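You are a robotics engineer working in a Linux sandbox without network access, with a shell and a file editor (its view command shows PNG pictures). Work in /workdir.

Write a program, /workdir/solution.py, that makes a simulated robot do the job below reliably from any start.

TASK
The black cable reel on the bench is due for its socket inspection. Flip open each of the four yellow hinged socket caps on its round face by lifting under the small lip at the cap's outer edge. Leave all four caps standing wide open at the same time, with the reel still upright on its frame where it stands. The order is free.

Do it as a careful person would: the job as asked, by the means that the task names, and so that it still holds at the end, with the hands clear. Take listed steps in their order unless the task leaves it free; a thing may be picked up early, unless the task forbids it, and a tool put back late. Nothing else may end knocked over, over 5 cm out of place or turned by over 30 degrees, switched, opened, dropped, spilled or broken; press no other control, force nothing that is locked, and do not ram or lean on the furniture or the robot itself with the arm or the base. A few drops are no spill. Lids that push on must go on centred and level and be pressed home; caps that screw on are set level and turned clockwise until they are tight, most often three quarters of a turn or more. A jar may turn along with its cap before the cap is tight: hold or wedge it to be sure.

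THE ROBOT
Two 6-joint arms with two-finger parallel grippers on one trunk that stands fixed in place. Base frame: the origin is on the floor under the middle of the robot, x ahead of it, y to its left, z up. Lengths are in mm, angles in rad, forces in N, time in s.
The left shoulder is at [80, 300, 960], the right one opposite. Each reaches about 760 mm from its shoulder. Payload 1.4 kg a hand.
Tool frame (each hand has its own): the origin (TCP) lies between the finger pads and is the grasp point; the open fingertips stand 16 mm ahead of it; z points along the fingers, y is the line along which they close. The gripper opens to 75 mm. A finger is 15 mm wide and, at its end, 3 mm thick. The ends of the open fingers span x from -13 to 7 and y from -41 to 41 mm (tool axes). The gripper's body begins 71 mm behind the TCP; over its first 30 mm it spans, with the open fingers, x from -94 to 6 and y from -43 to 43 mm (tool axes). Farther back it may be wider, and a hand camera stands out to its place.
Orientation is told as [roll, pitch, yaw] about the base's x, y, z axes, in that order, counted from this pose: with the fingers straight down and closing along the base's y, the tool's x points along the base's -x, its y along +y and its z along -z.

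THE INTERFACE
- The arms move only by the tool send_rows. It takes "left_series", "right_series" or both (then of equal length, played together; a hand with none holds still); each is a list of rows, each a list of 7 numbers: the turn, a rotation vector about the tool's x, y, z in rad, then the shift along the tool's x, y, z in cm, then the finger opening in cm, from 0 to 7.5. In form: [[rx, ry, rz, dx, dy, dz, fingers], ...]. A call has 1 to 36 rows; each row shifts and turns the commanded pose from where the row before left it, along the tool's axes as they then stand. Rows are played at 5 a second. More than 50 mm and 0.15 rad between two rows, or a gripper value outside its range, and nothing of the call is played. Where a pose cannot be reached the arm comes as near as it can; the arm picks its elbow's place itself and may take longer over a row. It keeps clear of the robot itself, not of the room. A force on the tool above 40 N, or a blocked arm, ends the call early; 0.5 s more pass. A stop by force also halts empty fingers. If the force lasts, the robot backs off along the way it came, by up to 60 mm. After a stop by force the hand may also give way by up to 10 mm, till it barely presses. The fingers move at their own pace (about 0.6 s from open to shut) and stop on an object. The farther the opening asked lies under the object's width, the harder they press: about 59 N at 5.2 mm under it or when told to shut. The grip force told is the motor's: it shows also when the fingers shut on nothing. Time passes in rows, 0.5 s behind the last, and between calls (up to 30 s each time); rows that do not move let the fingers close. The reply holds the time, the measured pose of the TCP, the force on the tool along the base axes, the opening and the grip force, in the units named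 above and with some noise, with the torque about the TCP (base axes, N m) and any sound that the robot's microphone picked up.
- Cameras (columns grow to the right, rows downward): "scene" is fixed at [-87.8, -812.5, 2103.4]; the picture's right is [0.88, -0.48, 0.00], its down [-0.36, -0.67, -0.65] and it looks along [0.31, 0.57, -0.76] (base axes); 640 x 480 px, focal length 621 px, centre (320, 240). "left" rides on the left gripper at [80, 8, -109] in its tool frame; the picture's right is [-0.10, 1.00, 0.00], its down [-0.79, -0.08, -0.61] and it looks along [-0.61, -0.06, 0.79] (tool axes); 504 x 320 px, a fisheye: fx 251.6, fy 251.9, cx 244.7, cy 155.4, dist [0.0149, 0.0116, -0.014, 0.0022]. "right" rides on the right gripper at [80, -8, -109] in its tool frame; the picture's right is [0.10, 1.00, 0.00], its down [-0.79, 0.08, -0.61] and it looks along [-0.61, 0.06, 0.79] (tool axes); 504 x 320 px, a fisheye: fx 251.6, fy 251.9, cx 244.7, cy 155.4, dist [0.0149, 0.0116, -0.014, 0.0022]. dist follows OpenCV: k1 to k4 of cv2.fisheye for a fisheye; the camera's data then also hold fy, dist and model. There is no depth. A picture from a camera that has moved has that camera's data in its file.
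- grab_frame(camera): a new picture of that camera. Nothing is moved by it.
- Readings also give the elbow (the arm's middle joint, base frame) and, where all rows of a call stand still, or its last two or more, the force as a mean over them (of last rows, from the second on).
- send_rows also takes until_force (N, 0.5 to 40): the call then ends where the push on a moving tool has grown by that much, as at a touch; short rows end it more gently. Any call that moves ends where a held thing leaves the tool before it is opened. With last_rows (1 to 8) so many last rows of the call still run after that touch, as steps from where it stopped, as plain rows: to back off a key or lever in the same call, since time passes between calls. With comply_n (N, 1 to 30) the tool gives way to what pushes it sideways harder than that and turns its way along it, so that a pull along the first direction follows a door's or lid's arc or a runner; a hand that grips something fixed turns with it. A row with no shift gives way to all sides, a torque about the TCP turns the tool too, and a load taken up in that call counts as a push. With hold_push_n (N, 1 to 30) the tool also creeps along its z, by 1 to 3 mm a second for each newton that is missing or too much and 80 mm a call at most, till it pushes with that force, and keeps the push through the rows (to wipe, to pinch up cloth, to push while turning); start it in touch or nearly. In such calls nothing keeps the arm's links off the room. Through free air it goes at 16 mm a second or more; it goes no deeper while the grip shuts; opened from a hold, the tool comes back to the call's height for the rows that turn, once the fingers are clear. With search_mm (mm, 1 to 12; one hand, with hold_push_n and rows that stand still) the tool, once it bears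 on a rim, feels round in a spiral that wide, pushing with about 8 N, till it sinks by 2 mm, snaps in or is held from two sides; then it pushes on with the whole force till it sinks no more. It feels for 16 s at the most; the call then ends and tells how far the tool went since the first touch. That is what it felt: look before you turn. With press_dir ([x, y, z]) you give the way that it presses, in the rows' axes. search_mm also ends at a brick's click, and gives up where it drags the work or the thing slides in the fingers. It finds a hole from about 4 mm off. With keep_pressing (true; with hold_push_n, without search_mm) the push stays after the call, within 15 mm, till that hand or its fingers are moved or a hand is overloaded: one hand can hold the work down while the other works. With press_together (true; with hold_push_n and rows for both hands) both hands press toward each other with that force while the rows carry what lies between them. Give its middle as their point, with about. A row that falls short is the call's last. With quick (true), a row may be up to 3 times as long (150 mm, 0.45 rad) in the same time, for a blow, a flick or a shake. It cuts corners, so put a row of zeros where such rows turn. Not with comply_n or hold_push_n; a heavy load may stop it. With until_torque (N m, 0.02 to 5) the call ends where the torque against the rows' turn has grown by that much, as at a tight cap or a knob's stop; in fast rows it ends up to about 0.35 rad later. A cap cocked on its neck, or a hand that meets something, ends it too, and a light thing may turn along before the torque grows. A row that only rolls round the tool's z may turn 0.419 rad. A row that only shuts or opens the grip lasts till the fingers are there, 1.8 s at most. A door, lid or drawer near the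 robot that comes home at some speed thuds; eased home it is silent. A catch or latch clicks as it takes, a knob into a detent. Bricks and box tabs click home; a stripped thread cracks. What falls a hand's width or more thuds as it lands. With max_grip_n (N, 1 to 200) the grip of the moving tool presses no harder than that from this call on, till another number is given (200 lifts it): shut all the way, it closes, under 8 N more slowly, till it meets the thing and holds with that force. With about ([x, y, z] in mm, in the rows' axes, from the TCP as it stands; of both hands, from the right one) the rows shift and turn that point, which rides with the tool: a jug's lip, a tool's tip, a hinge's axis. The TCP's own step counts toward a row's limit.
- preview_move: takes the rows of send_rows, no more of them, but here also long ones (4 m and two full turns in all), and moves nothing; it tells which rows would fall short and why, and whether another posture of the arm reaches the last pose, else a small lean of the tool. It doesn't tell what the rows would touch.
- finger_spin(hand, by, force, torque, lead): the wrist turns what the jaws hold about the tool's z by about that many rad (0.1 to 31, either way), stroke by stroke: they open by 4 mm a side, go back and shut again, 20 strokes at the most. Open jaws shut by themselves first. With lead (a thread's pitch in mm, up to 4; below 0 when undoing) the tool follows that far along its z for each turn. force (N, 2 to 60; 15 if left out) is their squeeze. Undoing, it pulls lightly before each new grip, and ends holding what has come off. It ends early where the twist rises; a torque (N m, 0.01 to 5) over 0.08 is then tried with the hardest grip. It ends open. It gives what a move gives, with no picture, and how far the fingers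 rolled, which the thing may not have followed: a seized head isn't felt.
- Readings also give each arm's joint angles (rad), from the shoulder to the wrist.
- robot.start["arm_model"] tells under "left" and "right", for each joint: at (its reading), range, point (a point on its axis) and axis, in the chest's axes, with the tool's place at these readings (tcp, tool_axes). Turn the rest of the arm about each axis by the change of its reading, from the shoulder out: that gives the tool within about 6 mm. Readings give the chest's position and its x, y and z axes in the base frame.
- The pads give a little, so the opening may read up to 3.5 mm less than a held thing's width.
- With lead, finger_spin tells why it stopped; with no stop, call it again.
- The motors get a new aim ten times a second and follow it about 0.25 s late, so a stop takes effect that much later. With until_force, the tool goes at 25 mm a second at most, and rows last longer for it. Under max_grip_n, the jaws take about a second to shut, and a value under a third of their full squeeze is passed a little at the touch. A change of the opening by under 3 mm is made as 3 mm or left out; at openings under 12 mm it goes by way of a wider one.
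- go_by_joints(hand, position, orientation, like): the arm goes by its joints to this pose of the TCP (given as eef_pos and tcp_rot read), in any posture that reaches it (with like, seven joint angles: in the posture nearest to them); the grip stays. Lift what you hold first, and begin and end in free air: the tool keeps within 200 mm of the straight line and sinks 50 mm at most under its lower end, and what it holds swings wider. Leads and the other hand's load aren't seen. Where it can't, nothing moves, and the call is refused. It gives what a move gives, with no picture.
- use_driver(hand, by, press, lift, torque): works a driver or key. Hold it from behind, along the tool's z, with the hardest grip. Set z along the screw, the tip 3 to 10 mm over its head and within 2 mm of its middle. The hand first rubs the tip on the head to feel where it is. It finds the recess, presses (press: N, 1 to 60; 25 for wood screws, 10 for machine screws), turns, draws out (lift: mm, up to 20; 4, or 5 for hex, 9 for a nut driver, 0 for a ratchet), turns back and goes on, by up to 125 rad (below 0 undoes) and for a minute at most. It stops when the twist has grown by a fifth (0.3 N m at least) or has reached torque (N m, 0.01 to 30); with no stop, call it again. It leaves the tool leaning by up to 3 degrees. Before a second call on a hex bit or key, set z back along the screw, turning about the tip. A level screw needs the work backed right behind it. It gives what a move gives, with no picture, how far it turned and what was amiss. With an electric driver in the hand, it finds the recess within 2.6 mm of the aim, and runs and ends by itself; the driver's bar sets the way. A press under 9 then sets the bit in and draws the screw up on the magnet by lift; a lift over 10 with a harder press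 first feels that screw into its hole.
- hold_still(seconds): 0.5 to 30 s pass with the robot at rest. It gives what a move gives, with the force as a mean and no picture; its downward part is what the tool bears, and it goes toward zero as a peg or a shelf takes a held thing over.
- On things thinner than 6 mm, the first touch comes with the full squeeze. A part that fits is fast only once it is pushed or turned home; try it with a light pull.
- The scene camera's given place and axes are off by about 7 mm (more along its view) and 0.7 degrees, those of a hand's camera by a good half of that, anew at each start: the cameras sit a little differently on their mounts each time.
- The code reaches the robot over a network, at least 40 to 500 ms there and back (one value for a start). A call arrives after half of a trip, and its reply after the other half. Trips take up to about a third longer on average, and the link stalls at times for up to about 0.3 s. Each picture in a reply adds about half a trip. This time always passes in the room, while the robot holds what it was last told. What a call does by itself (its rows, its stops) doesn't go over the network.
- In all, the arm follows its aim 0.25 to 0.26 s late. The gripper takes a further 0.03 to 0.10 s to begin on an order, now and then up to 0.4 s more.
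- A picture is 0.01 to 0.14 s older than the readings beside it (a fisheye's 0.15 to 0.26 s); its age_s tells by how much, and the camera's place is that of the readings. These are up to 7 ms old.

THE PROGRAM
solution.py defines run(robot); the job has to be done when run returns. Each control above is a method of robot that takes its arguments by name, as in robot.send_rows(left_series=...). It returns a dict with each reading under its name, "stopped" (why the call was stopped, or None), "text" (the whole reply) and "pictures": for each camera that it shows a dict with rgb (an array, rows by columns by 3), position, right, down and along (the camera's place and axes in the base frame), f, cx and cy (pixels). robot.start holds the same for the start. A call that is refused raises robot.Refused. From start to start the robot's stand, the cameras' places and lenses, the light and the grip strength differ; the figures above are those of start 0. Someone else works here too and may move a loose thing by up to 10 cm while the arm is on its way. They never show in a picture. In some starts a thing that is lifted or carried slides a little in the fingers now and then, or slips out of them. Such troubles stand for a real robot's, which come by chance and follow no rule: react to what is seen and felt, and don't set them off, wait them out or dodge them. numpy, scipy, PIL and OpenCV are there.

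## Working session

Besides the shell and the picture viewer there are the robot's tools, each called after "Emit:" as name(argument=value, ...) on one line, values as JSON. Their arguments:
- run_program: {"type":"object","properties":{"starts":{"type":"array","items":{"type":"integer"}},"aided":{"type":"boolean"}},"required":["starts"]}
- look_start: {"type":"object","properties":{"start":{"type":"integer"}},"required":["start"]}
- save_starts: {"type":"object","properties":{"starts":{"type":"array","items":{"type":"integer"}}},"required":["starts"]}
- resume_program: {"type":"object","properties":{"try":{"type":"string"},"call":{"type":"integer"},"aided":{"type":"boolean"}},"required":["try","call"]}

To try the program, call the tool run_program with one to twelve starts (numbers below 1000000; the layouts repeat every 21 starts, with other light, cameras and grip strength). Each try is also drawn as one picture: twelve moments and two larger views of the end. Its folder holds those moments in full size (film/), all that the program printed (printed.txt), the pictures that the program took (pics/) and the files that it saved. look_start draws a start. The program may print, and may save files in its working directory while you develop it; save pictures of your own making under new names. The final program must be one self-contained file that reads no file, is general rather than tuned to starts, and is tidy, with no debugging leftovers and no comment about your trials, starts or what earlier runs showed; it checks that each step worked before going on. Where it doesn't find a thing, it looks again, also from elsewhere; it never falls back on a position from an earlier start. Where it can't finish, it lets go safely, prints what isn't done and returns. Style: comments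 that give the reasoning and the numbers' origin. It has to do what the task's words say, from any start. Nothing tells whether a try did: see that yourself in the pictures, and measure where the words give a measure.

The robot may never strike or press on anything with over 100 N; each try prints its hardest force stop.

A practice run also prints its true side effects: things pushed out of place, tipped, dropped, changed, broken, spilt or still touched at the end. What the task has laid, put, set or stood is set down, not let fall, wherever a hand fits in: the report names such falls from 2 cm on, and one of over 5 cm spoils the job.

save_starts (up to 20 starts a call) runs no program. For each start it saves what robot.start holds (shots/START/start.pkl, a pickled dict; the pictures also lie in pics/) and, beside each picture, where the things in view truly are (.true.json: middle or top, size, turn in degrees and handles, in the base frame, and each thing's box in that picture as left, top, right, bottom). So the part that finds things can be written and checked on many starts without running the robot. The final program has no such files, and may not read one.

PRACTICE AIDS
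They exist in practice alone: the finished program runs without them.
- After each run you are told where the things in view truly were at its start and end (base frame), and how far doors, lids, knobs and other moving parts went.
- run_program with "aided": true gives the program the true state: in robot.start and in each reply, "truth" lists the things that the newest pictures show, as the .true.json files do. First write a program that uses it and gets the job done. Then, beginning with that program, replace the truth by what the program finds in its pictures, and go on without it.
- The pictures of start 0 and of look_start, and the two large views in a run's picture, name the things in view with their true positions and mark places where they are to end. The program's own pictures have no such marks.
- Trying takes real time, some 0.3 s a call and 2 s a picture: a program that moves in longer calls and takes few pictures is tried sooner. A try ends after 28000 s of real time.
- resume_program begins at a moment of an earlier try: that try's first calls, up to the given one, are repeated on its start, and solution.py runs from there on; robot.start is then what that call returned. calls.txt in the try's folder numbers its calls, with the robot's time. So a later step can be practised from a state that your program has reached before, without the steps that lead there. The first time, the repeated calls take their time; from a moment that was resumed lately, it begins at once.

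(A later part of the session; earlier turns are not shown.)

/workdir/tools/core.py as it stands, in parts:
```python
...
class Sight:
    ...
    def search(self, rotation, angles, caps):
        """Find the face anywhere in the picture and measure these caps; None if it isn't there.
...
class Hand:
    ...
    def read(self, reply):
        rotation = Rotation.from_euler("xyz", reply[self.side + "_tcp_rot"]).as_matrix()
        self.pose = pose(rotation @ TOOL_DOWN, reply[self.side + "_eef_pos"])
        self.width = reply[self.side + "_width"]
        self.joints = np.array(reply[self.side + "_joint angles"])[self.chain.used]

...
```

Emit:
run_program(starts=[1,2,3,5], aided=true)

```text
start 1: the program ran to its end; ended at 152 s after 101 calls; force stops 0; side effects: none; picture: runs/012_start1/film.png
truly, at the start (base frame, mm): cable reel first socket flap middle [660.0, 68.0, 1096.0], turned to 0.1 degrees (shut 0.0, open 95.0); cable reel second socket flap middle [660.0, 36.0, 1041.0], turned to -0.0 degrees (shut 0.0, open 95.0); cable reel third socket flap middle [660.0, 91.0, 1009.0], turned to -0.0 degrees (shut 0.0, open 95.0); cable reel fourth socket flap middle [660.0, 123.0, 1064.0], turned to 0.0 degrees (shut 0.0, open 95.0); tall carton long front flap middle [444.0, 304.0, 653.0], turned to 96.0 degrees (shut 0.0, open 190.0); staple gun lever middle [388.0, -629.0, 914.0], turned to -0.0 degrees (shut 0.0, open 22.0); paper roll stand far brake knob middle [246.0, 501.0, 605.0], turned to -0.0 degrees (shut 0.0, open 120.0); staple gun middle [459.0, -649.0, 914.0], turned -90.0 degrees; paper roll stand tear bar middle [20.0, 552.0, 754.0], turned to -0.0 degrees (shut 0.0, open 18.0); moulded foam insert middle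 [640.0, 535.0, 1006.0], turned -93.0 degrees; tall carton short right flap middle [608.0, 200.0, 618.0], turned to 61.7 degrees (shut 0.0, open 190.0); black-taped carton middle [645.0, 535.0, 980.0], turned -93.0 degrees
truly, at the end (base frame, mm): cable reel first socket flap middle [637.0, 75.0, 1069.0], turned to 95.0 degrees (shut 0.0, open 95.0); cable reel second socket flap middle [637.0, 64.0, 1048.0], turned to 95.0 degrees (shut 0.0, open 95.0); cable reel third socket flap middle [637.0, 85.0, 1036.0], turned to 94.0 degrees (shut 0.0, open 95.0); cable reel fourth socket flap middle [637.0, 96.0, 1057.0], turned to 95.0 degrees (shut 0.0, open 95.0); staple gun lever middle [388.0, -629.0, 914.0], turned to -0.0 degrees (shut 0.0, open 22.0); moulded foam insert middle [640.0, 535.0, 1006.0], turned -93.0 degrees; black-taped carton middle [645.0, 535.0, 980.0], turned -93.0 degrees; staple gun middle [459.0, -649.0, 914.0], turned -90.0 degrees
truly, parts that move: cable reel first socket flap turns from 0 (shut) to 95 (open) degrees: 0.1 at the start, 0.1 to 95 on the way, 95 at the end; cable reel second socket flap turns from 0 (shut) to 95 (open) degrees: -0 at the start, -0 to 95 on the way, 95 at the end; cable reel third socket flap turns from 0 (shut) to 95 (open) degrees: -0 at the start, -0 to 95 on the way, 94 at the end; cable reel fourth socket flap turns from 0 (shut) to 95 (open) degrees: 0 at the start, 0 to 95 on the way, 95 at the end; tall carton long front flap turns from 0 (shut) to 190 (open) degrees: 96 at the start, 96 to 96 on the way, 96 at the end; staple gun lever turns from 0 (shut) to 22 (open) degrees: -0 at the start, -0 to -0 on the way, -0 at the end; paper roll stand far brake knob turns from 0 (shut) to 120 (open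) degrees: -0 at the start, -0 to -0 on the way, -0 at the end; paper roll stand tear bar turns from 0 (shut) to 18 (open) degrees: -0 at the start, -0 to -0 on the way, -0 at the end
All four caps stand wide open.

start 2: the program ran to its end; ended at 136 s after 94 calls; force stops 0; side effects: none; picture: runs/012_start2/film.png
truly, at the start (base frame, mm): cable reel first socket flap middle [610.0, 68.0, 1096.0], turned to 0.1 degrees (shut 0.0, open 95.0); cable reel second socket flap middle [610.0, 36.0, 1041.0], turned to -0.0 degrees (shut 0.0, open 95.0); cable reel third socket flap middle [610.0, 91.0, 1009.0], turned to -0.0 degrees (shut 0.0, open 95.0); cable reel fourth socket flap middle [610.0, 123.0, 1064.0], turned to 0.0 degrees (shut 0.0, open 95.0); tall carton long front flap middle [394.0, 304.0, 653.0], turned to 96.0 degrees (shut 0.0, open 190.0); staple gun middle [409.0, -649.0, 914.0], turned -90.0 degrees; paper roll stand far brake knob middle [196.0, 501.0, 605.0], turned to -0.0 degrees (shut 0.0, open 120.0); moulded foam insert middle [590.0, 535.0, 1006.0], turned -93.0 degrees; black-taped carton middle [595.0, 535.0, 980.0], turned -93.0 degrees; tall carton short right flap middle [558.0, 200.0, 618.0], turned to 61.7 degrees (shut 0.0, open 190.0); paper roll stand tear bar middle [-30.0, 552.0, 754.0], turned to -0.0 degrees (shut 0.0, open 18.0); stretch film dispenser middle [769.0, -287.0, 936.0], turned -52.0 degrees
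truly, at the end (base frame, mm): cable reel first socket flap middle [588.0, 75.0, 1069.0], turned to 95.0 degrees (shut 0.0, open 95.0); cable reel second socket flap middle [588.0, 64.0, 1048.0], turned to 95.0 degrees (shut 0.0, open 95.0); cable reel third socket flap middle [588.0, 85.0, 1036.0], turned to 94.0 degrees (shut 0.0, open 95.0); cable reel fourth socket flap middle [588.0, 97.0, 1057.0], turned to 95.0 degrees (shut 0.0, open 95.0); moulded foam insert middle [590.0, 535.0, 1006.0], turned -93.0 degrees; black-taped carton middle [595.0, 535.0, 980.0], turned -93.0 degrees; staple gun middle [409.0, -649.0, 914.0], turned -90.0 degrees; cable reel drum middle [689.0, 80.0, 1052.0], turned to 1.4 degrees (shut 0.0, open 360.0); black-taped carton long back flap middle [696.0, 530.0, 1079.0], turned to 42.0 degrees (shut 0.0, open 190.0); stretch film dispenser middle [769.0, -287.0, 936.0], turned -52.0 degrees
truly, parts that move: cable reel first socket flap turns from 0 (shut) to 95 (open) degrees: 0.1 at the start, 0 to 95 on the way, 95 at the end; cable reel second socket flap turns from 0 (shut) to 95 (open) degrees: -0 at the start, -0 to 95 on the way, 95 at the end; cable reel third socket flap turns from 0 (shut) to 95 (open) degrees: -0 at the start, -0 to 95 on the way, 94 at the end; cable reel fourth socket flap turns from 0 (shut) to 95 (open) degrees: 0 at the start, 0 to 95 on the way, 95 at the end; tall carton long front flap turns from 0 (shut) to 190 (open) degrees: 96 at the start, 96 to 96 on the way, 96 at the end; paper roll stand far brake knob turns from 0 (shut) to 120 (open) degrees: -0 at the start, -0 to -0 on the way, -0 at the end; tall carton short right flap turns from 0 (shut) to 190 (open) degrees: 61.7 at the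 start, 61.7 to 61.7 on the way, 61.7 at the end; paper roll stand tear bar turns from 0 (shut) to 18 (open) degrees: -0 at the start, -0 to -0 on the way, -0 at the end
All four caps stand wide open.

start 3: the program ran to its end; ended at 147 s after 88 calls; force stops 0; side effects: none; picture: runs/012_start3/film.png
truly, at the start (base frame, mm): cable reel first socket flap middle [560.0, 68.0, 1096.0], turned to 0.1 degrees (shut 0.0, open 95.0); cable reel second socket flap middle [560.0, 36.0, 1041.0], turned to -0.0 degrees (shut 0.0, open 95.0); cable reel third socket flap middle [560.0, 91.0, 1009.0], turned to -0.0 degrees (shut 0.0, open 95.0); cable reel fourth socket flap middle [560.0, 123.0, 1064.0], turned to 0.0 degrees (shut 0.0, open 95.0); staple gun lever middle [288.0, -629.0, 914.0], turned to -0.0 degrees (shut 0.0, open 22.0); staple gun middle [359.0, -649.0, 914.0], turned -90.0 degrees; moulded foam insert middle [540.0, 535.0, 1006.0], turned -93.0 degrees; black-taped carton middle [545.0, 535.0, 980.0], turned -93.0 degrees; staple gun magazine slider middle [403.0, -753.0, 914.0], slid to 0.0 (shut 0.0, open 90.0); tall carton long front flap middle [344.0, 304.0, 653.0], turned to 96.0 degrees (shut 0.0, open 190.0); cable reel drum middle [637.0, 80.0, 1052.0], turned to 0.2 degrees (shut 0.0, open 360.0); black-taped carton long back flap middle [646.0, 530.0, 1079.0], turned to 42.0 degrees (shut 0.0, open 190.0); cable reel middle [643.0, 80.0, 1058.0], turned -90.0 degrees
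truly, at the end (base frame, mm): cable reel first socket flap middle [538.0, 75.0, 1069.0], turned to 95.0 degrees (shut 0.0, open 95.0); cable reel second socket flap middle [537.0, 64.0, 1048.0], turned to 95.0 degrees (shut 0.0, open 95.0); cable reel third socket flap middle [537.0, 85.0, 1036.0], turned to 93.8 degrees (shut 0.0, open 95.0); cable reel fourth socket flap middle [538.0, 96.0, 1057.0], turned to 95.0 degrees (shut 0.0, open 95.0); moulded foam insert middle [540.0, 535.0, 1006.0], turned -93.0 degrees; black-taped carton middle [545.0, 535.0, 980.0], turned -93.0 degrees; cable reel drum middle [638.0, 80.0, 1052.0], turned to 0.8 degrees (shut 0.0, open 360.0); black-taped carton long back flap middle [646.0, 530.0, 1079.0], turned to 42.0 degrees (shut 0.0, open 190.0); cable reel middle [644.0, 79.0, 1058.0], turned -90.0 degrees; stretch film dispenser middle [719.0, -287.0, 936.0], turned -52.0 degrees; staple gun middle [359.0, -649.0, 914.0], turned -90.0 degrees
truly, parts that move: cable reel first socket flap turns from 0 (shut) to 95 (open) degrees: 0.1 at the start, 0.1 to 95 on the way, 95 at the end; cable reel second socket flap turns from 0 (shut) to 95 (open) degrees: -0 at the start, -0 to 95 on the way, 95 at the end; cable reel third socket flap turns from 0 (shut) to 95 (open) degrees: -0 at the start, -0 to 95 on the way, 93.8 at the end; cable reel fourth socket flap turns from 0 (shut) to 95 (open) degrees: 0 at the start, 0 to 95 on the way, 95 at the end; staple gun lever turns from 0 (shut) to 22 (open) degrees: -0 at the start, -0 to -0 on the way, -0 at the end; staple gun magazine slider slides from 0 (shut) to 90 (open) mm: 0 at the start, 0 to 0 on the way, 0 at the end; tall carton long front flap turns from 0 (shut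) to 190 (open) degrees: 96 at the start, 96 to 96 on the way, 96 at the end; cable reel drum turns from 0 (shut) to 360 (open) degrees: 0.2 at the start, -0.1 to 1.1 on the way, 0.8 at the end
All four caps stand wide open.

start 5: the program ran to its end; ended at 146 s after 98 calls; force stops 0; side effects: none; picture: runs/012_start5/film.png
truly, at the start (base frame, mm): cable reel first socket flap middle [610.0, 68.0, 1096.0], turned to 0.1 degrees (shut 0.0, open 95.0); cable reel second socket flap middle [610.0, 36.0, 1041.0], turned to -0.0 degrees (shut 0.0, open 95.0); cable reel third socket flap middle [610.0, 91.0, 1009.0], turned to -0.0 degrees (shut 0.0, open 95.0); cable reel fourth socket flap middle [610.0, 123.0, 1064.0], turned to 0.0 degrees (shut 0.0, open 95.0); tall carton long front flap middle [394.0, 304.0, 653.0], turned to 96.0 degrees (shut 0.0, open 190.0); staple gun middle [409.0, -649.0, 914.0], turned -90.0 degrees; paper roll stand far brake knob middle [196.0, 501.0, 605.0], turned to -0.0 degrees (shut 0.0, open 120.0); moulded foam insert middle [590.0, 535.0, 1006.0], turned -93.0 degrees; black-taped carton middle [595.0, 535.0, 980.0], turned -93.0 degrees; tall carton short right flap middle [558.0, 200.0, 618.0], turned to 61.7 degrees (shut 0.0, open 190.0); paper roll stand tear bar middle [-30.0, 552.0, 754.0], turned to -0.0 degrees (shut 0.0, open 18.0); stretch film dispenser middle [769.0, -287.0, 936.0], turned -52.0 degrees
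truly, at the end (base frame, mm): cable reel first socket flap middle [589.0, 76.0, 1069.0], turned to 95.0 degrees (shut 0.0, open 95.0); cable reel second socket flap middle [589.0, 64.0, 1048.0], turned to 95.0 degrees (shut 0.0, open 95.0); cable reel third socket flap middle [589.0, 86.0, 1036.0], turned to 93.9 degrees (shut 0.0, open 95.0); cable reel fourth socket flap middle [589.0, 97.0, 1057.0], turned to 95.0 degrees (shut 0.0, open 95.0); moulded foam insert middle [590.0, 535.0, 1006.0], turned -93.0 degrees; black-taped carton middle [595.0, 535.0, 980.0], turned -93.0 degrees; cable reel drum middle [690.0, 80.0, 1052.0], turned to 1.8 degrees (shut 0.0, open 360.0); staple gun middle [409.0, -649.0, 914.0], turned -90.0 degrees; black-taped carton long back flap middle [696.0, 530.0, 1079.0], turned to 42.0 degrees (shut 0.0, open 190.0); cable reel middle [696.0, 80.0, 1058.0], turned -90.0 degrees; stretch film dispenser middle [769.0, -287.0, 936.0], turned -52.0 degrees
truly, parts that move: cable reel first socket flap turns from 0 (shut) to 95 (open) degrees: 0.1 at the start, 0.1 to 95 on the way, 95 at the end; cable reel second socket flap turns from 0 (shut) to 95 (open) degrees: -0 at the start, -0 to 95 on the way, 95 at the end; cable reel third socket flap turns from 0 (shut) to 95 (open) degrees: -0 at the start, -0 to 95 on the way, 93.9 at the end; cable reel fourth socket flap turns from 0 (shut) to 95 (open) degrees: 0 at the start, 0 to 95 on the way, 95 at the end; tall carton long front flap turns from 0 (shut) to 190 (open) degrees: 96 at the start, 96 to 96 on the way, 96 at the end; paper roll stand far brake knob turns from 0 (shut) to 120 (open) degrees: -0 at the start, -0 to -0 on the way, -0 at the end; tall carton short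 right flap turns from 0 (shut) to 190 (open) degrees: 61.7 at the start, 61.7 to 61.7 on the way, 61.7 at the end; paper roll stand tear bar turns from 0 (shut) to 18 (open) degrees: -0 at the start, -0 to -0 on the way, -0 at the end
All four caps stand wide open.
```

View /workdir/runs/012_start5/film.png

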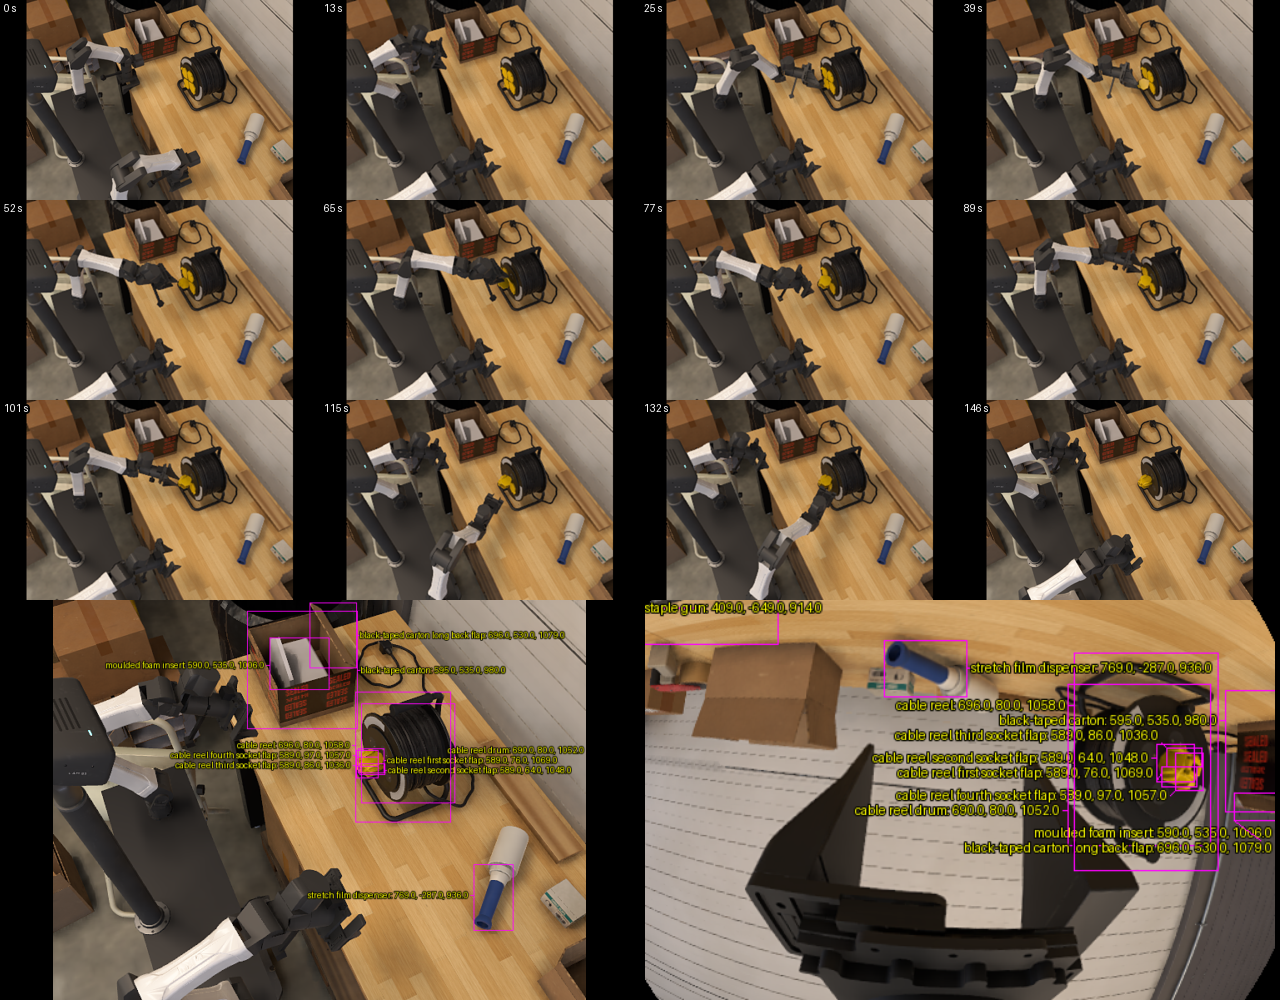

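```bash
cd /workdir && cat > tools/sm.py <<'EOF'
# per-run summary of the log: holds, looks per cap, oddities
import sys,re,glob,numpy as np
for d in sorted(sum([glob.glob(a) for a in sys.argv[1:]],[]),key=lambda s:(s.split('_')[0],int(s.split('start')[1]))):
    L=open(d+'/log.txt').read().split('\n'); out=[]; n=0; odd=[]; Q=[]; Fz=0
    for l in L:
        if 'mount' in l: out.append('m'+l.split()[-1])
        if '===' in l:
            m=re.search(r'cap (\d) at (\d+) (\w)\w+ tilt (\d+) lean (\S+).*room (\S+) clear (\S+)',l); out.append(f'| {m[1]}@{m[2]} {m[3]}{m[4]},{m[5]} c{m[7]}'); n=0
        if ' goal ' in l:
            n+=1; F=np.array(re.search(r' F \[(.*?)\]',l)[1].split(),float); Fz=max(Fz,np.linalg.norm(F))
        if 'withdraw' in l: out.append(f'n{n}')
        if 'FRONT' in l: out.append('F')
        if 'SEARCH' in l: out.append('S' if 'None' not in l[:32] else 's!')
        m=re.search(r' q (\S+)/(\S+)',l)
        if m: Q.append((float(m[1]),float(m[2])))
        if 'UNSEEN' in l or 'TEXT' in l: odd.append(re.sub(r'\s+',' ',l)[:170])
    Q=np.array(Q); last=[l for l in L if 'FRONT' in l][-1]
    print(d.split('/')[-1],*out,f'q<{Q[:,0].max():.3f} o>{Q[:,1].min():.2f} F<{Fz:.0f}',re.search(r' q \S+ +(?:UNSEEN )?(\[.*?\])',last)[1])
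    for o in odd: print('     ',o)
    for l in open(d+'/printed.txt'):
        if 'All four' not in l: print('     >',l.strip())
EOF
python tools/sm.py 'runs/012_*'; cat runs/012_start5/calls.txt | head -20
```

```text
012_start1 m0.97 m0.98 S F | 2@0 l20,35 c22 n7 F | 0@0 l25,0 c146 n7 F | 1@0 l40,0 c72 n10 F | 3@0 r40,15 c38 F n10 F q<0.036 o>0.77 F<17 [92.9 95.  95.  95. ]
012_start2 m0.99 m0.97 S F | 2@0 l20,35 c35 n7 F | 0@0 l30,0 c168 n7 F | 1@0 l40,0 c87 n8 F | 3@0 r40,15 c40 F F n8 F q<0.012 o>0.72 F<16 [95. 95. 95. 95.]
012_start3 m0.95 m0.98 S F | 2@0 l20,35 c24 n7 F | 0@0 l40,15 c184 n7 F | 1@0 l40,0 c72 n7 F | 3@0 r40,15 c39 F n7 F q<0.031 o>0.72 F<12 [95. 95. 95. 95.]
012_start5 m0.26 m0.96 m0.93 S F | 2@0 l20,40 c17 n7 F | 0@0 l30,0 c151 n7 F | 1@0 l40,0 c63 n8 F | 3@0 r40,15 c26 F n10 F q<0.013 o>0.69 F<14 [95. 95. 95. 95.]
1 1.8 s send_rows
2 3.0 s go_by_joints
3 4.5 s send_rows
4 4.6 s grab_frame
5 6.3 s send_rows
6 6.5 s grab_frame
7 8.4 s send_rows
8 9.6 s go_by_joints
9 11.2 s send_rows
10 11.3 s grab_frame
11 13.1 s send_rows
12 13.2 s grab_frame
13 18.5 s send_rows
14 18.6 s grab_frame
15 23.0 s send_rows
16 23.1 s grab_frame
17 25.1 s send_rows
18 25.2 s grab_frame
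19 27.2 s send_rows
20 27.3 s grab_frame
```

```bash
cd /workdir && wc -l tools/core.py tools/shim.py solution.py && cat tools/shim.py && sed -n 1,330p tools/core.py
```

```text
  843 tools/core.py
   59 tools/shim.py
  902 solution.py
 1804 total


# ======================================================= development logging only
import time as _time
np.set_printoptions(precision=1,suppress=True,linewidth=250)
_LOG=open('log.txt','w'); _S={'truth':'','n':0,'clock':0,'force':None}
def _log(*a): print(f"{_S['clock']:6.1f}",*a,file=_LOG,flush=True)
def _truth(reply):
    d={t['name']:t for t in reply.get('truth',[])}
    if not d: return ''
    return 'TRUE '+str([d.get(f'cable reel {k} socket flap',{}).get('now') for k in ('first','fourth','third','second')]+[d.get('cable reel drum',{}).get('now')]+[d.get('cable reel',{}).get('centre')])
def _picture(self):
    g=self.robot.grab_frame(camera=self.side); _S['truth']=_truth(g); _S['n']+=1
    return g['pictures'][self.side]
Hand.picture=_picture
_read=Hand.read
def _read2(self,reply):
    _read(self,reply); _S['clock']=reply.get('clock',0); _S['force']=np.array(reply[self.side+'_wrist_force'])
    for l in reply.get('text','').split('\n'):
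        if any(w in l for w in ('sound','short','click','thud','stopped','near as')): _log('   TEXT',l[:200])
Hand.read=_read2
_fm=fit_mount
def fit_mount(picture,grey,opening,mount):
    m,q=_fm(picture,grey,opening,mount); _log('mount',(inv(mount)@m)[:3,3],f'{q:.2f}'); return m,q
_ref=Sight.refine
def _ref2(self,*a):
    f=_ref(self,*a); _S['q']=f'{f.mismatch:.3f}/{f.outlined:.2f}'; _S.setdefault('qs',[]).append(_S['q']); return f
Sight.refine=_ref2
_search=Sight.search
def _search2(self,r,a,c):
    _S['qs']=[]; t=_time.process_time(); f=_search(self,r,a,c)
    _log(f"SEARCH pic{_S['n']}",None if f is None else (f.face[:3,3],f.face[:3,0].round(2).tolist(),f.angles),*_S['qs'],_S['truth'],f'{_time.process_time()-t:.1f}s'); return f
Sight.search=_search2
_hi=Hook.__init__
def _hi2(self,cap,hold,cs): _hi(self,cap,hold,cs); self.hold=hold
Hook.__init__=_hi2
_plan=Job.plan
def _plan2(self,cap):
    h,k=_plan(self,cap); P=k.key_poses(self.face,self.angles[cap])
    _log(f'=== cap {cap} at {self.angles[cap]:.0f}',h.side,f'tilt {k.hold[0]} lean {k.hold[1]} w {k.hold[2]} cam {P[0][2,0]:.2f} room {h.chain.room(P,h.joints):.2f} clear {min(apply(p,BULK)[:,2].min() for p in P)-self.face[2,3]+152:.0f}'); return h,k
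Job.plan=_plan2
_lead=Job.lead
def _lead2(self,hook,places,step):
    _S['lead']=(hook,places[-1]); _lead(self,hook,places,step)
Job.lead=_lead2
_follow=Job.follow
def _follow2(self,caps,*a):
    old=self.face; ok=_follow(self,caps,*a); tail=(f"q {_S['q']}",'' if ok else 'UNSEEN',self.angles,_S['truth'])
    if len(caps)!=1: _log(f"FRONT pic{_S['n']}",self.hand.side,self.face[:3,3],self.face[:3,0].round(2).tolist(),*tail)
    else:
        hook,place=_S['lead']; C=(self.face@cap_frame(hook.cap))[:3,:3]
        _log(f"pic{_S['n']} goal",np.array(place,float),'tip',hook.tip_of(self.face,self.hand.pose),'read',hook.tip_of(old,self.hand.pose),'F',C.T@_S['force'],*tail)
    return ok
Job.follow=_follow2
_wd=Job.withdraw
def _wd2(self,hook):
    C=(self.face@cap_frame(hook.cap))[:3,:3]
    _log('withdraw from',hook.tip_of(self.face,self.hand.pose),'F',C.T@_S['force']); _wd(self,hook)
Job.withdraw=_wd2
"""Flip open the four yellow socket caps of the cable reel.

One open finger is the tool. Its tip is set down on the reel's face just outside a cap's lip,
slid under the lip and led round the hinge until the cap stands at its stop. Nothing is gripped.

The gap under a lip is 3 mm, less than the arm's readings can be trusted for. So the hand is
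steered by its own camera: a model of the four caps is fitted to the yellow outline in each
picture, which gives the face's pose and the caps' angles relative to the fingers.

Lengths are in mm. Angles of caps and of the hand against a cap are in degrees, others in rad.
Poses are 4 x 4 matrices.
"""
from collections import Counter
from itertools import product
from typing import NamedTuple

import cv2
import numpy as np
from numpy.linalg import inv, norm
from scipy.ndimage import map_coordinates
from scipy.optimize import least_squares
from scipy.spatial.transform import Rotation


class Trouble(Exception):
    """A step did not work; the text says what was seen or felt."""


# ---------------------------------------------------------------------------- geometry

def unit(vectors):
    vectors = np.asarray(vectors, float)
    return vectors / norm(vectors, axis=-1, keepdims=True)


def turn(vector):
    return Rotation.from_rotvec(vector).as_matrix()


def axes(z, x):
    """The rotation with this z axis whose x axis is as near as it can be to the given one."""
    z = unit(z)
    x = unit(np.asarray(x, float) - z * np.dot(x, z))
    return np.c_[x, np.cross(z, x), z]


def pose(rotation, position=(0, 0, 0)):
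    result = np.eye(4)
    result[:3, :3], result[:3, 3] = rotation, position
    return result


def apply(transform, points):
    return np.asarray(points, float) @ transform[:3, :3].T + transform[:3, 3]


def turn_between(start, goal):
    return Rotation.from_matrix(goal[:3, :3] @ start[:3, :3].T).as_rotvec()


def between(start, goal, step):
    """Poses on the straight way to the goal, at most step and 0.1 rad apart."""
    shift, spin = goal[:3, 3] - start[:3, 3], turn_between(start, goal)
    count = int(np.ceil(max(1, norm(shift) / step, norm(spin) / 0.1)))
    return [pose(turn(spin * share) @ start[:3, :3], start[:3, 3] + shift * share)
            for share in np.arange(1, count + 1) / count]


# ---------------------------------------------------------------------------- shapes

# The reel's sizes, as measured on it. The face frame has its origin in the middle of the four
# hinges and z out of the face. A cap's frame is that turned by quarters, so that its axes are
# (out, across, up): out from the middle to the lip, across along the hinge, up off the face.
HINGE = 20.5             # from the middle of the face to each hinge
HUB = -2.2               # height of the surface that the caps lie on
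WIDE_OPEN = 95.0         # where a cap meets its stop; it is shut at 0
AXLE_HEIGHT = 152.0      # middle of the face above the feet of the frame, so above the bench
PLATE = np.array([(out, side * across, up)
                  for out, across in ((8.0, 0), (34.9, 29.9), (60.8, 28.2), (74.8, 0))
                  for side in ((1, -1) if across else (1,)) for up in (-2.1, 3.0)])
LIP = np.array(list(product((67.7, 78.8), (-7.5, 7.5), (0.8, 8.2))))
# The well between open caps. It is so dark that their outline can't be told there.
WELL = np.array(list(product((-17, 17), (-17, 17), (HUB, 40))))
# The space that the caps can sweep, with 15 mm to spare: only they are yellow within it.
SURROUND = np.array([(radius * np.cos(angle), radius * np.sin(angle), up)
                     for radius, up in ((95, 0), (55, 65))
                     for angle in np.arange(12) * np.pi / 6])

# The hand's sizes in the tool frame, from its description and its camera's view of it. A finger
# is given with y counted from its inner face: the last 24 mm exactly, the rest generously.
FULL_OPENING = 75.0
FINGERTIP = np.array([(5, 0, 16), (5, 2.2, 16), (6, 0, 15), (6, 2.4, 15), (-5.3, 0, 16),
                      (-5.3, 2.2, 16), (6, 0, -8), (6, 6.5, -8), (-12.5, 0, 8.4), (-26, 0, -8),
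                      (-26, 6, -8)])
FINGER = np.vstack([FINGERTIP, list(product((7, -65), (0, 26), (-55,)))])
# Outermost corners of the camera, the gripper's body and the wrist.
WRIST = (-44, 0, -240)
BULK = np.array([*((x, y, z) for x, z in ((103, -115), (85, -137)) for y in (-26, 26)),
                 *product((6, -94), (-43, 43), (-71, -101)),
                 *np.add(WRIST, list(product((-30, 30), (-30, 30), (0,))))])


def cap_frame(cap):
    return pose(turn([0, 0, cap * np.pi / 2]))


def cap_solids(angles):
    """The plates and lips of the four caps at these angles, as convex solids in the face frame."""
    swings = [cap_frame(cap) @ pose(turn([0, -np.radians(angle), 0]), (HINGE, 0, 0))
              for cap, angle in enumerate(angles)]
    return [apply(swing, part - (HINGE, 0, 0)) for swing in swings for part in (PLATE, LIP)]


def at_stops(angles):
    """Measured angles, put on a stop where they are nearer to it than they can be measured.

    From the front, a degree moves an open cap's lip by 1 mm, but a shut cap's hardly at all.
    """
    return np.where(angles < 12, 0, np.where(angles > WIDE_OPEN - 2, WIDE_OPEN, angles))


def finger_solids(shape, opening):
    return [(shape + (0, opening / 2, 0)) * (1, side, 1) for side in (1, -1)]


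# ---------------------------------------------------------------------------- pictures

def lens(picture, angle):
    """OpenCV's fisheye model: distance from the picture's centre, in focal lengths."""
    return angle * (1 + sum(k * angle ** (2 * i + 2) for i, k in enumerate(picture["dist"])))


def to_pixels(picture, points):
    radius = np.hypot(points[..., 0], points[..., 1]) + 1e-9
    scale = lens(picture, np.arctan2(radius, points[..., 2])) / radius
    flat = points[..., :2] * scale[..., None]
    return flat * (picture["f"], picture["fy"]) + (picture["cx"], picture["cy"])


def to_rays(picture, pixels):
    flat = (pixels - (picture["cx"], picture["cy"])) / (picture["f"], picture["fy"])
    angle = radius = norm(flat, axis=-1, keepdims=True) + 1e-9
    for _ in range(8):
        angle = angle * radius / lens(picture, angle)
    return np.concatenate([flat * np.sin(angle) / radius, np.cos(angle)], -1)


def grow(mask, pixels):
    return cv2.dilate(mask.astype(np.uint8), np.ones((2 * pixels + 1,) * 2)) > 0


def outline(mask, level, least_step):
    """Points on the mask's border where level falls by least_step, and their outward normals.

    Each is put, to a fraction of a pixel, where a sharp edge would give the same sum of level
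    across it, so that neither the camera's blur nor the mask's threshold shifts it.
    """
    contours, _ = cv2.findContours(mask.astype(np.uint8), cv2.RETR_LIST, cv2.CHAIN_APPROX_NONE)
    points = np.vstack([np.zeros((0, 2), int), *(contour[:, 0] for contour in contours)])
    points = points[((points > 3) & (points < np.array(mask.shape[::-1]) - 4)).all(1)]
    down, right = np.gradient(cv2.GaussianBlur(mask.astype(np.float32), (0, 0), 1.5))
    column, row = points.T
    normals = -unit(np.c_[right[row, column], down[row, column]] + 1e-9)
    steps = np.arange(-2.5, 3.6, 0.25)
    probes = points[:, None] + normals[:, None] * steps[:, None]
    profile = map_coordinates(level, [probes[..., 1], probes[..., 0]], order=1)
    inside, outside = profile[:, :3].mean(1), profile[:, -3:].mean(1)
    sharp = inside - outside > least_step
    share = (profile[sharp] - outside[sharp, None]) / (inside - outside)[sharp, None]
    offset = steps[0] + 0.25 * (np.clip(share, 0, 1).sum(1) - 0.5)
    return points[sharp] + normals[sharp] * offset[:, None], normals[sharp]


def silhouette(solid, to_camera):
    """The corners that bound a convex solid in the camera's view, in order."""
    corners = apply(to_camera, solid)
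    flat = corners[:, :2] / np.maximum(corners[:, 2:], 1)
    return corners[cv2.convexHull(flat.astype(np.float32), returnPoints=False)[:, 0]]


def off_outline(picture, rays, solids, to_camera):
    """How far each ray passes outside (+) or inside (-) the solids' outline, in pixels."""
    hulls = [silhouette(solid, to_camera) for solid in solids]
    sides = [unit(np.cross(np.roll(hull, -1, 0), hull)) for hull in hulls]
    return picture["f"] * np.min([(rays @ normals.T).max(1) for normals in sides], 0)


def paint(picture, solids, to_camera):
    """The mask that the solids cover. Edges go in thirds, as the fisheye bends them."""
    canvas = np.zeros(picture["rgb"].shape[:2], np.uint8)
    for solid in solids:
        hull = silhouette(solid, to_camera)
        border = np.linspace(hull, np.roll(hull, -1, 0), 3, endpoint=False, axis=1)
        pixels = to_pixels(picture, border.reshape(-1, 3))
        cv2.fillPoly(canvas, [np.round(pixels * 16).astype(np.int32)], 1, shift=4)
    return canvas > 0


def fit_mount(picture, grey, opening, mount):
    """The camera's true place on the hand, from the outline of the two dark fingertips.

    Gives the corrected mount and the share of the outline that it explains. Two fingertips fix
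    the shift and the roll; a tilt of the camera shows as a shift and is taken as one, which is
    right for all that is near the fingertips.
    """
    solids = finger_solids(FINGERTIP, opening)
    edges = []
    for solid in solids:
        # A window that holds the fingertip even if the camera is 10 mm (17 px) off its place.
        x, y = to_pixels(picture, apply(inv(mount), solid[0])).astype(int) - (35, 28)
        patch = grey[y:y + 75, x:x + 70]
        _, dark = cv2.threshold(cv2.GaussianBlur(patch, (0, 0), 0.7), 0, 1,
                                cv2.THRESH_BINARY_INV + cv2.THRESH_OTSU)
        dark = cv2.morphologyEx(dark, cv2.MORPH_OPEN, np.ones((3, 3), np.uint8))
        _, labels = cv2.connectedComponents(dark)
        finger = labels == np.bincount(labels.ravel(), dark.ravel()).argmax()
        points, _ = outline(finger, -patch.astype(float), 25)
        if len(points) < 40:
            return mount, 0.0
        # The first 26 rows of a finger lie within its exactly known part.
        edges.append(points[points[:, 1] < points[:, 1].min() + 26] + (x, y))
    rays = to_rays(picture, np.vstack(edges))

    def corrected(change):
        return mount @ pose(turn([0, 0, change[3] / 100]), change[:3])

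    def misfit(change):
        return off_outline(picture, rays, solids, inv(corrected(change)))

    change = np.zeros(4)
    for scale in (20, 3, 0.5):
        change = least_squares(misfit, change, loss="cauchy", f_scale=scale).x
    return corrected(change), np.mean(np.abs(misfit(change)) < 0.6)


class Fit(NamedTuple):
    """A pose of the face and angles of the caps, and how well a picture bears them out."""
    face: np.ndarray
    angles: np.ndarray
    mismatch: float      # share of the caps' area that the picture contradicts
    outlined: float      # share of their outline that the picture shows

    def good(self):
        # A face that is 5 mm off contradicts over 0.05 of the area. Up to a third of the outline
        # can be lost to shade, or against the bench's wood.
        return self.mismatch < 0.04 and self.outlined > 0.55


class Sight:
    """The yellow in one picture of a hand camera, and the fit of the caps to it."""

    def __init__(self, picture, tool, mount, opening):
        self.picture, self.camera = picture, tool @ mount
        self.free = ~grow(paint(picture, finger_solids(FINGER, opening), inv(mount)), 3)
        # Yellowness is what both red and green have more than blue. The caps have 0.8 times as
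        # much green as red (0.55 in shade) and next to no blue; wood and card have half as much
        # blue as green.
        red, green, blue = np.moveaxis(picture["rgb"].astype(np.float32), -1, 0)
        level = np.minimum(red, 1.25 * green) - blue
        red, green, blue, smooth = (cv2.GaussianBlur(layer, (0, 0), 0.8)
                                    for layer in (red, green, blue, level))
        self.yellow = (self.free & (green - 2 * blue > 40) & (blue < 0.3 * green)
                       & (green > 0.52 * red) & (green < red))
        # Glare and shade take much of a cap's yellowness, so a third of the full level is enough
        # for an edge, and only under a sixth is surely no cap. The rest counts for neither.
        full = np.percentile(smooth[self.yellow], 80) if self.yellow.sum() > 100 else 0
        full = max(full, 120)
        self.plain = self.free & (smooth < np.minimum(full / 6, 8 + 0.35 * red))
        edges, normals = outline(smooth > full / 3, level, full / 5)
        # An edge between the lit and the shaded part of a cap has nothing plain beyond it.
        true = map_coordinates(self.plain, (edges + 3 * normals).T[::-1], order=0)
        # The bright caps bleed into the dark reel by 0.6 px.
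        edges, normals = (edges - 0.6 * normals)[true], normals[true]
        self.rays = to_rays(picture, edges + np.multiply.outer((0, -1.5, 1.5), normals))
        column, row = np.round(edges).astype(int).T
        marks = np.zeros_like(self.free)
        marks[row, column] = True
        self.near_edge = grow(marks, 2)

    def mismatch(self, face, angles):
        """The share of the caps' area in which model and picture contradict each other."""
        to_camera = inv(self.camera) @ face
        caps = paint(self.picture, cap_solids(angles), to_camera) & self.free
        yellow = paint(self.picture, [SURROUND], to_camera) & self.yellow
        plain = ~paint(self.picture, [WELL], to_camera) & self.plain
        wrong = caps & plain | yellow & ~grow(caps, 1)       # a pixel is allowed for blur
        return wrong.sum() / (np.sum(caps | yellow) + 1)

    def judge(self, face, angles):
        caps = paint(self.picture, [WELL, *cap_solids(angles)], inv(self.camera) @ face)
        border = caps & grow(~caps, 1) & self.free
        # The whole outline is over 200 px long; a small rest of it in view proves nothing.
        outlined = np.sum(border & self.near_edge) / max(border.sum(), 200)
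        return Fit(face, angles, self.mismatch(face, angles), outlined)

    def scan(self, face, angles, caps):
        """The angles with each of these caps set to the best of its whole range.

        A view may hardly show a cap's angle, so a change has to explain a hundredth of the area.
        """
        for cap in caps:
            trials = np.tile(angles, (20, 1))
            trials[:, cap] = np.linspace(0, WIDE_OPEN, 20)
            best = min(trials, key=lambda trial: self.mismatch(face, trial))
            if self.mismatch(face, best) < self.mismatch(face, angles) - 0.01:
                angles = best
        return angles

    def fit(self, face, angles, caps=()):
        """Refine the face's pose, and the angles of these caps, on the yellow outline."""
        expected = inv(self.camera) @ face
        # Open caps alone hardly fix the pose, so it is tied to the expected one: a degree of
        # turn or 5 mm of shift costs as much as one edge point that is a pixel off.
        ties = np.r_[[1.0] * 3, [0.2] * 3, [0.05] * len(caps)]

        def changed(change):
            new_angles = angles.copy()
            new_angles[list(caps)] += change[6:]
            return expected @ pose(turn(np.radians(change[:3])), change[3:6]), new_angles

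        def distance(change, rays):
            to_camera, new_angles = changed(change)
            return off_outline(self.picture, rays, cap_solids(new_angles), to_camera)

        def cost(change, rays, gate):
            on, within, beyond = rays
            if gate > 3:
                # From afar, an edge might be drawn to the wrong side of a cap seen edge-on. So
                # it is only asked that what is just within it be covered, and what is beyond not.
                off = np.r_[np.maximum(distance(change, within), 0),
```

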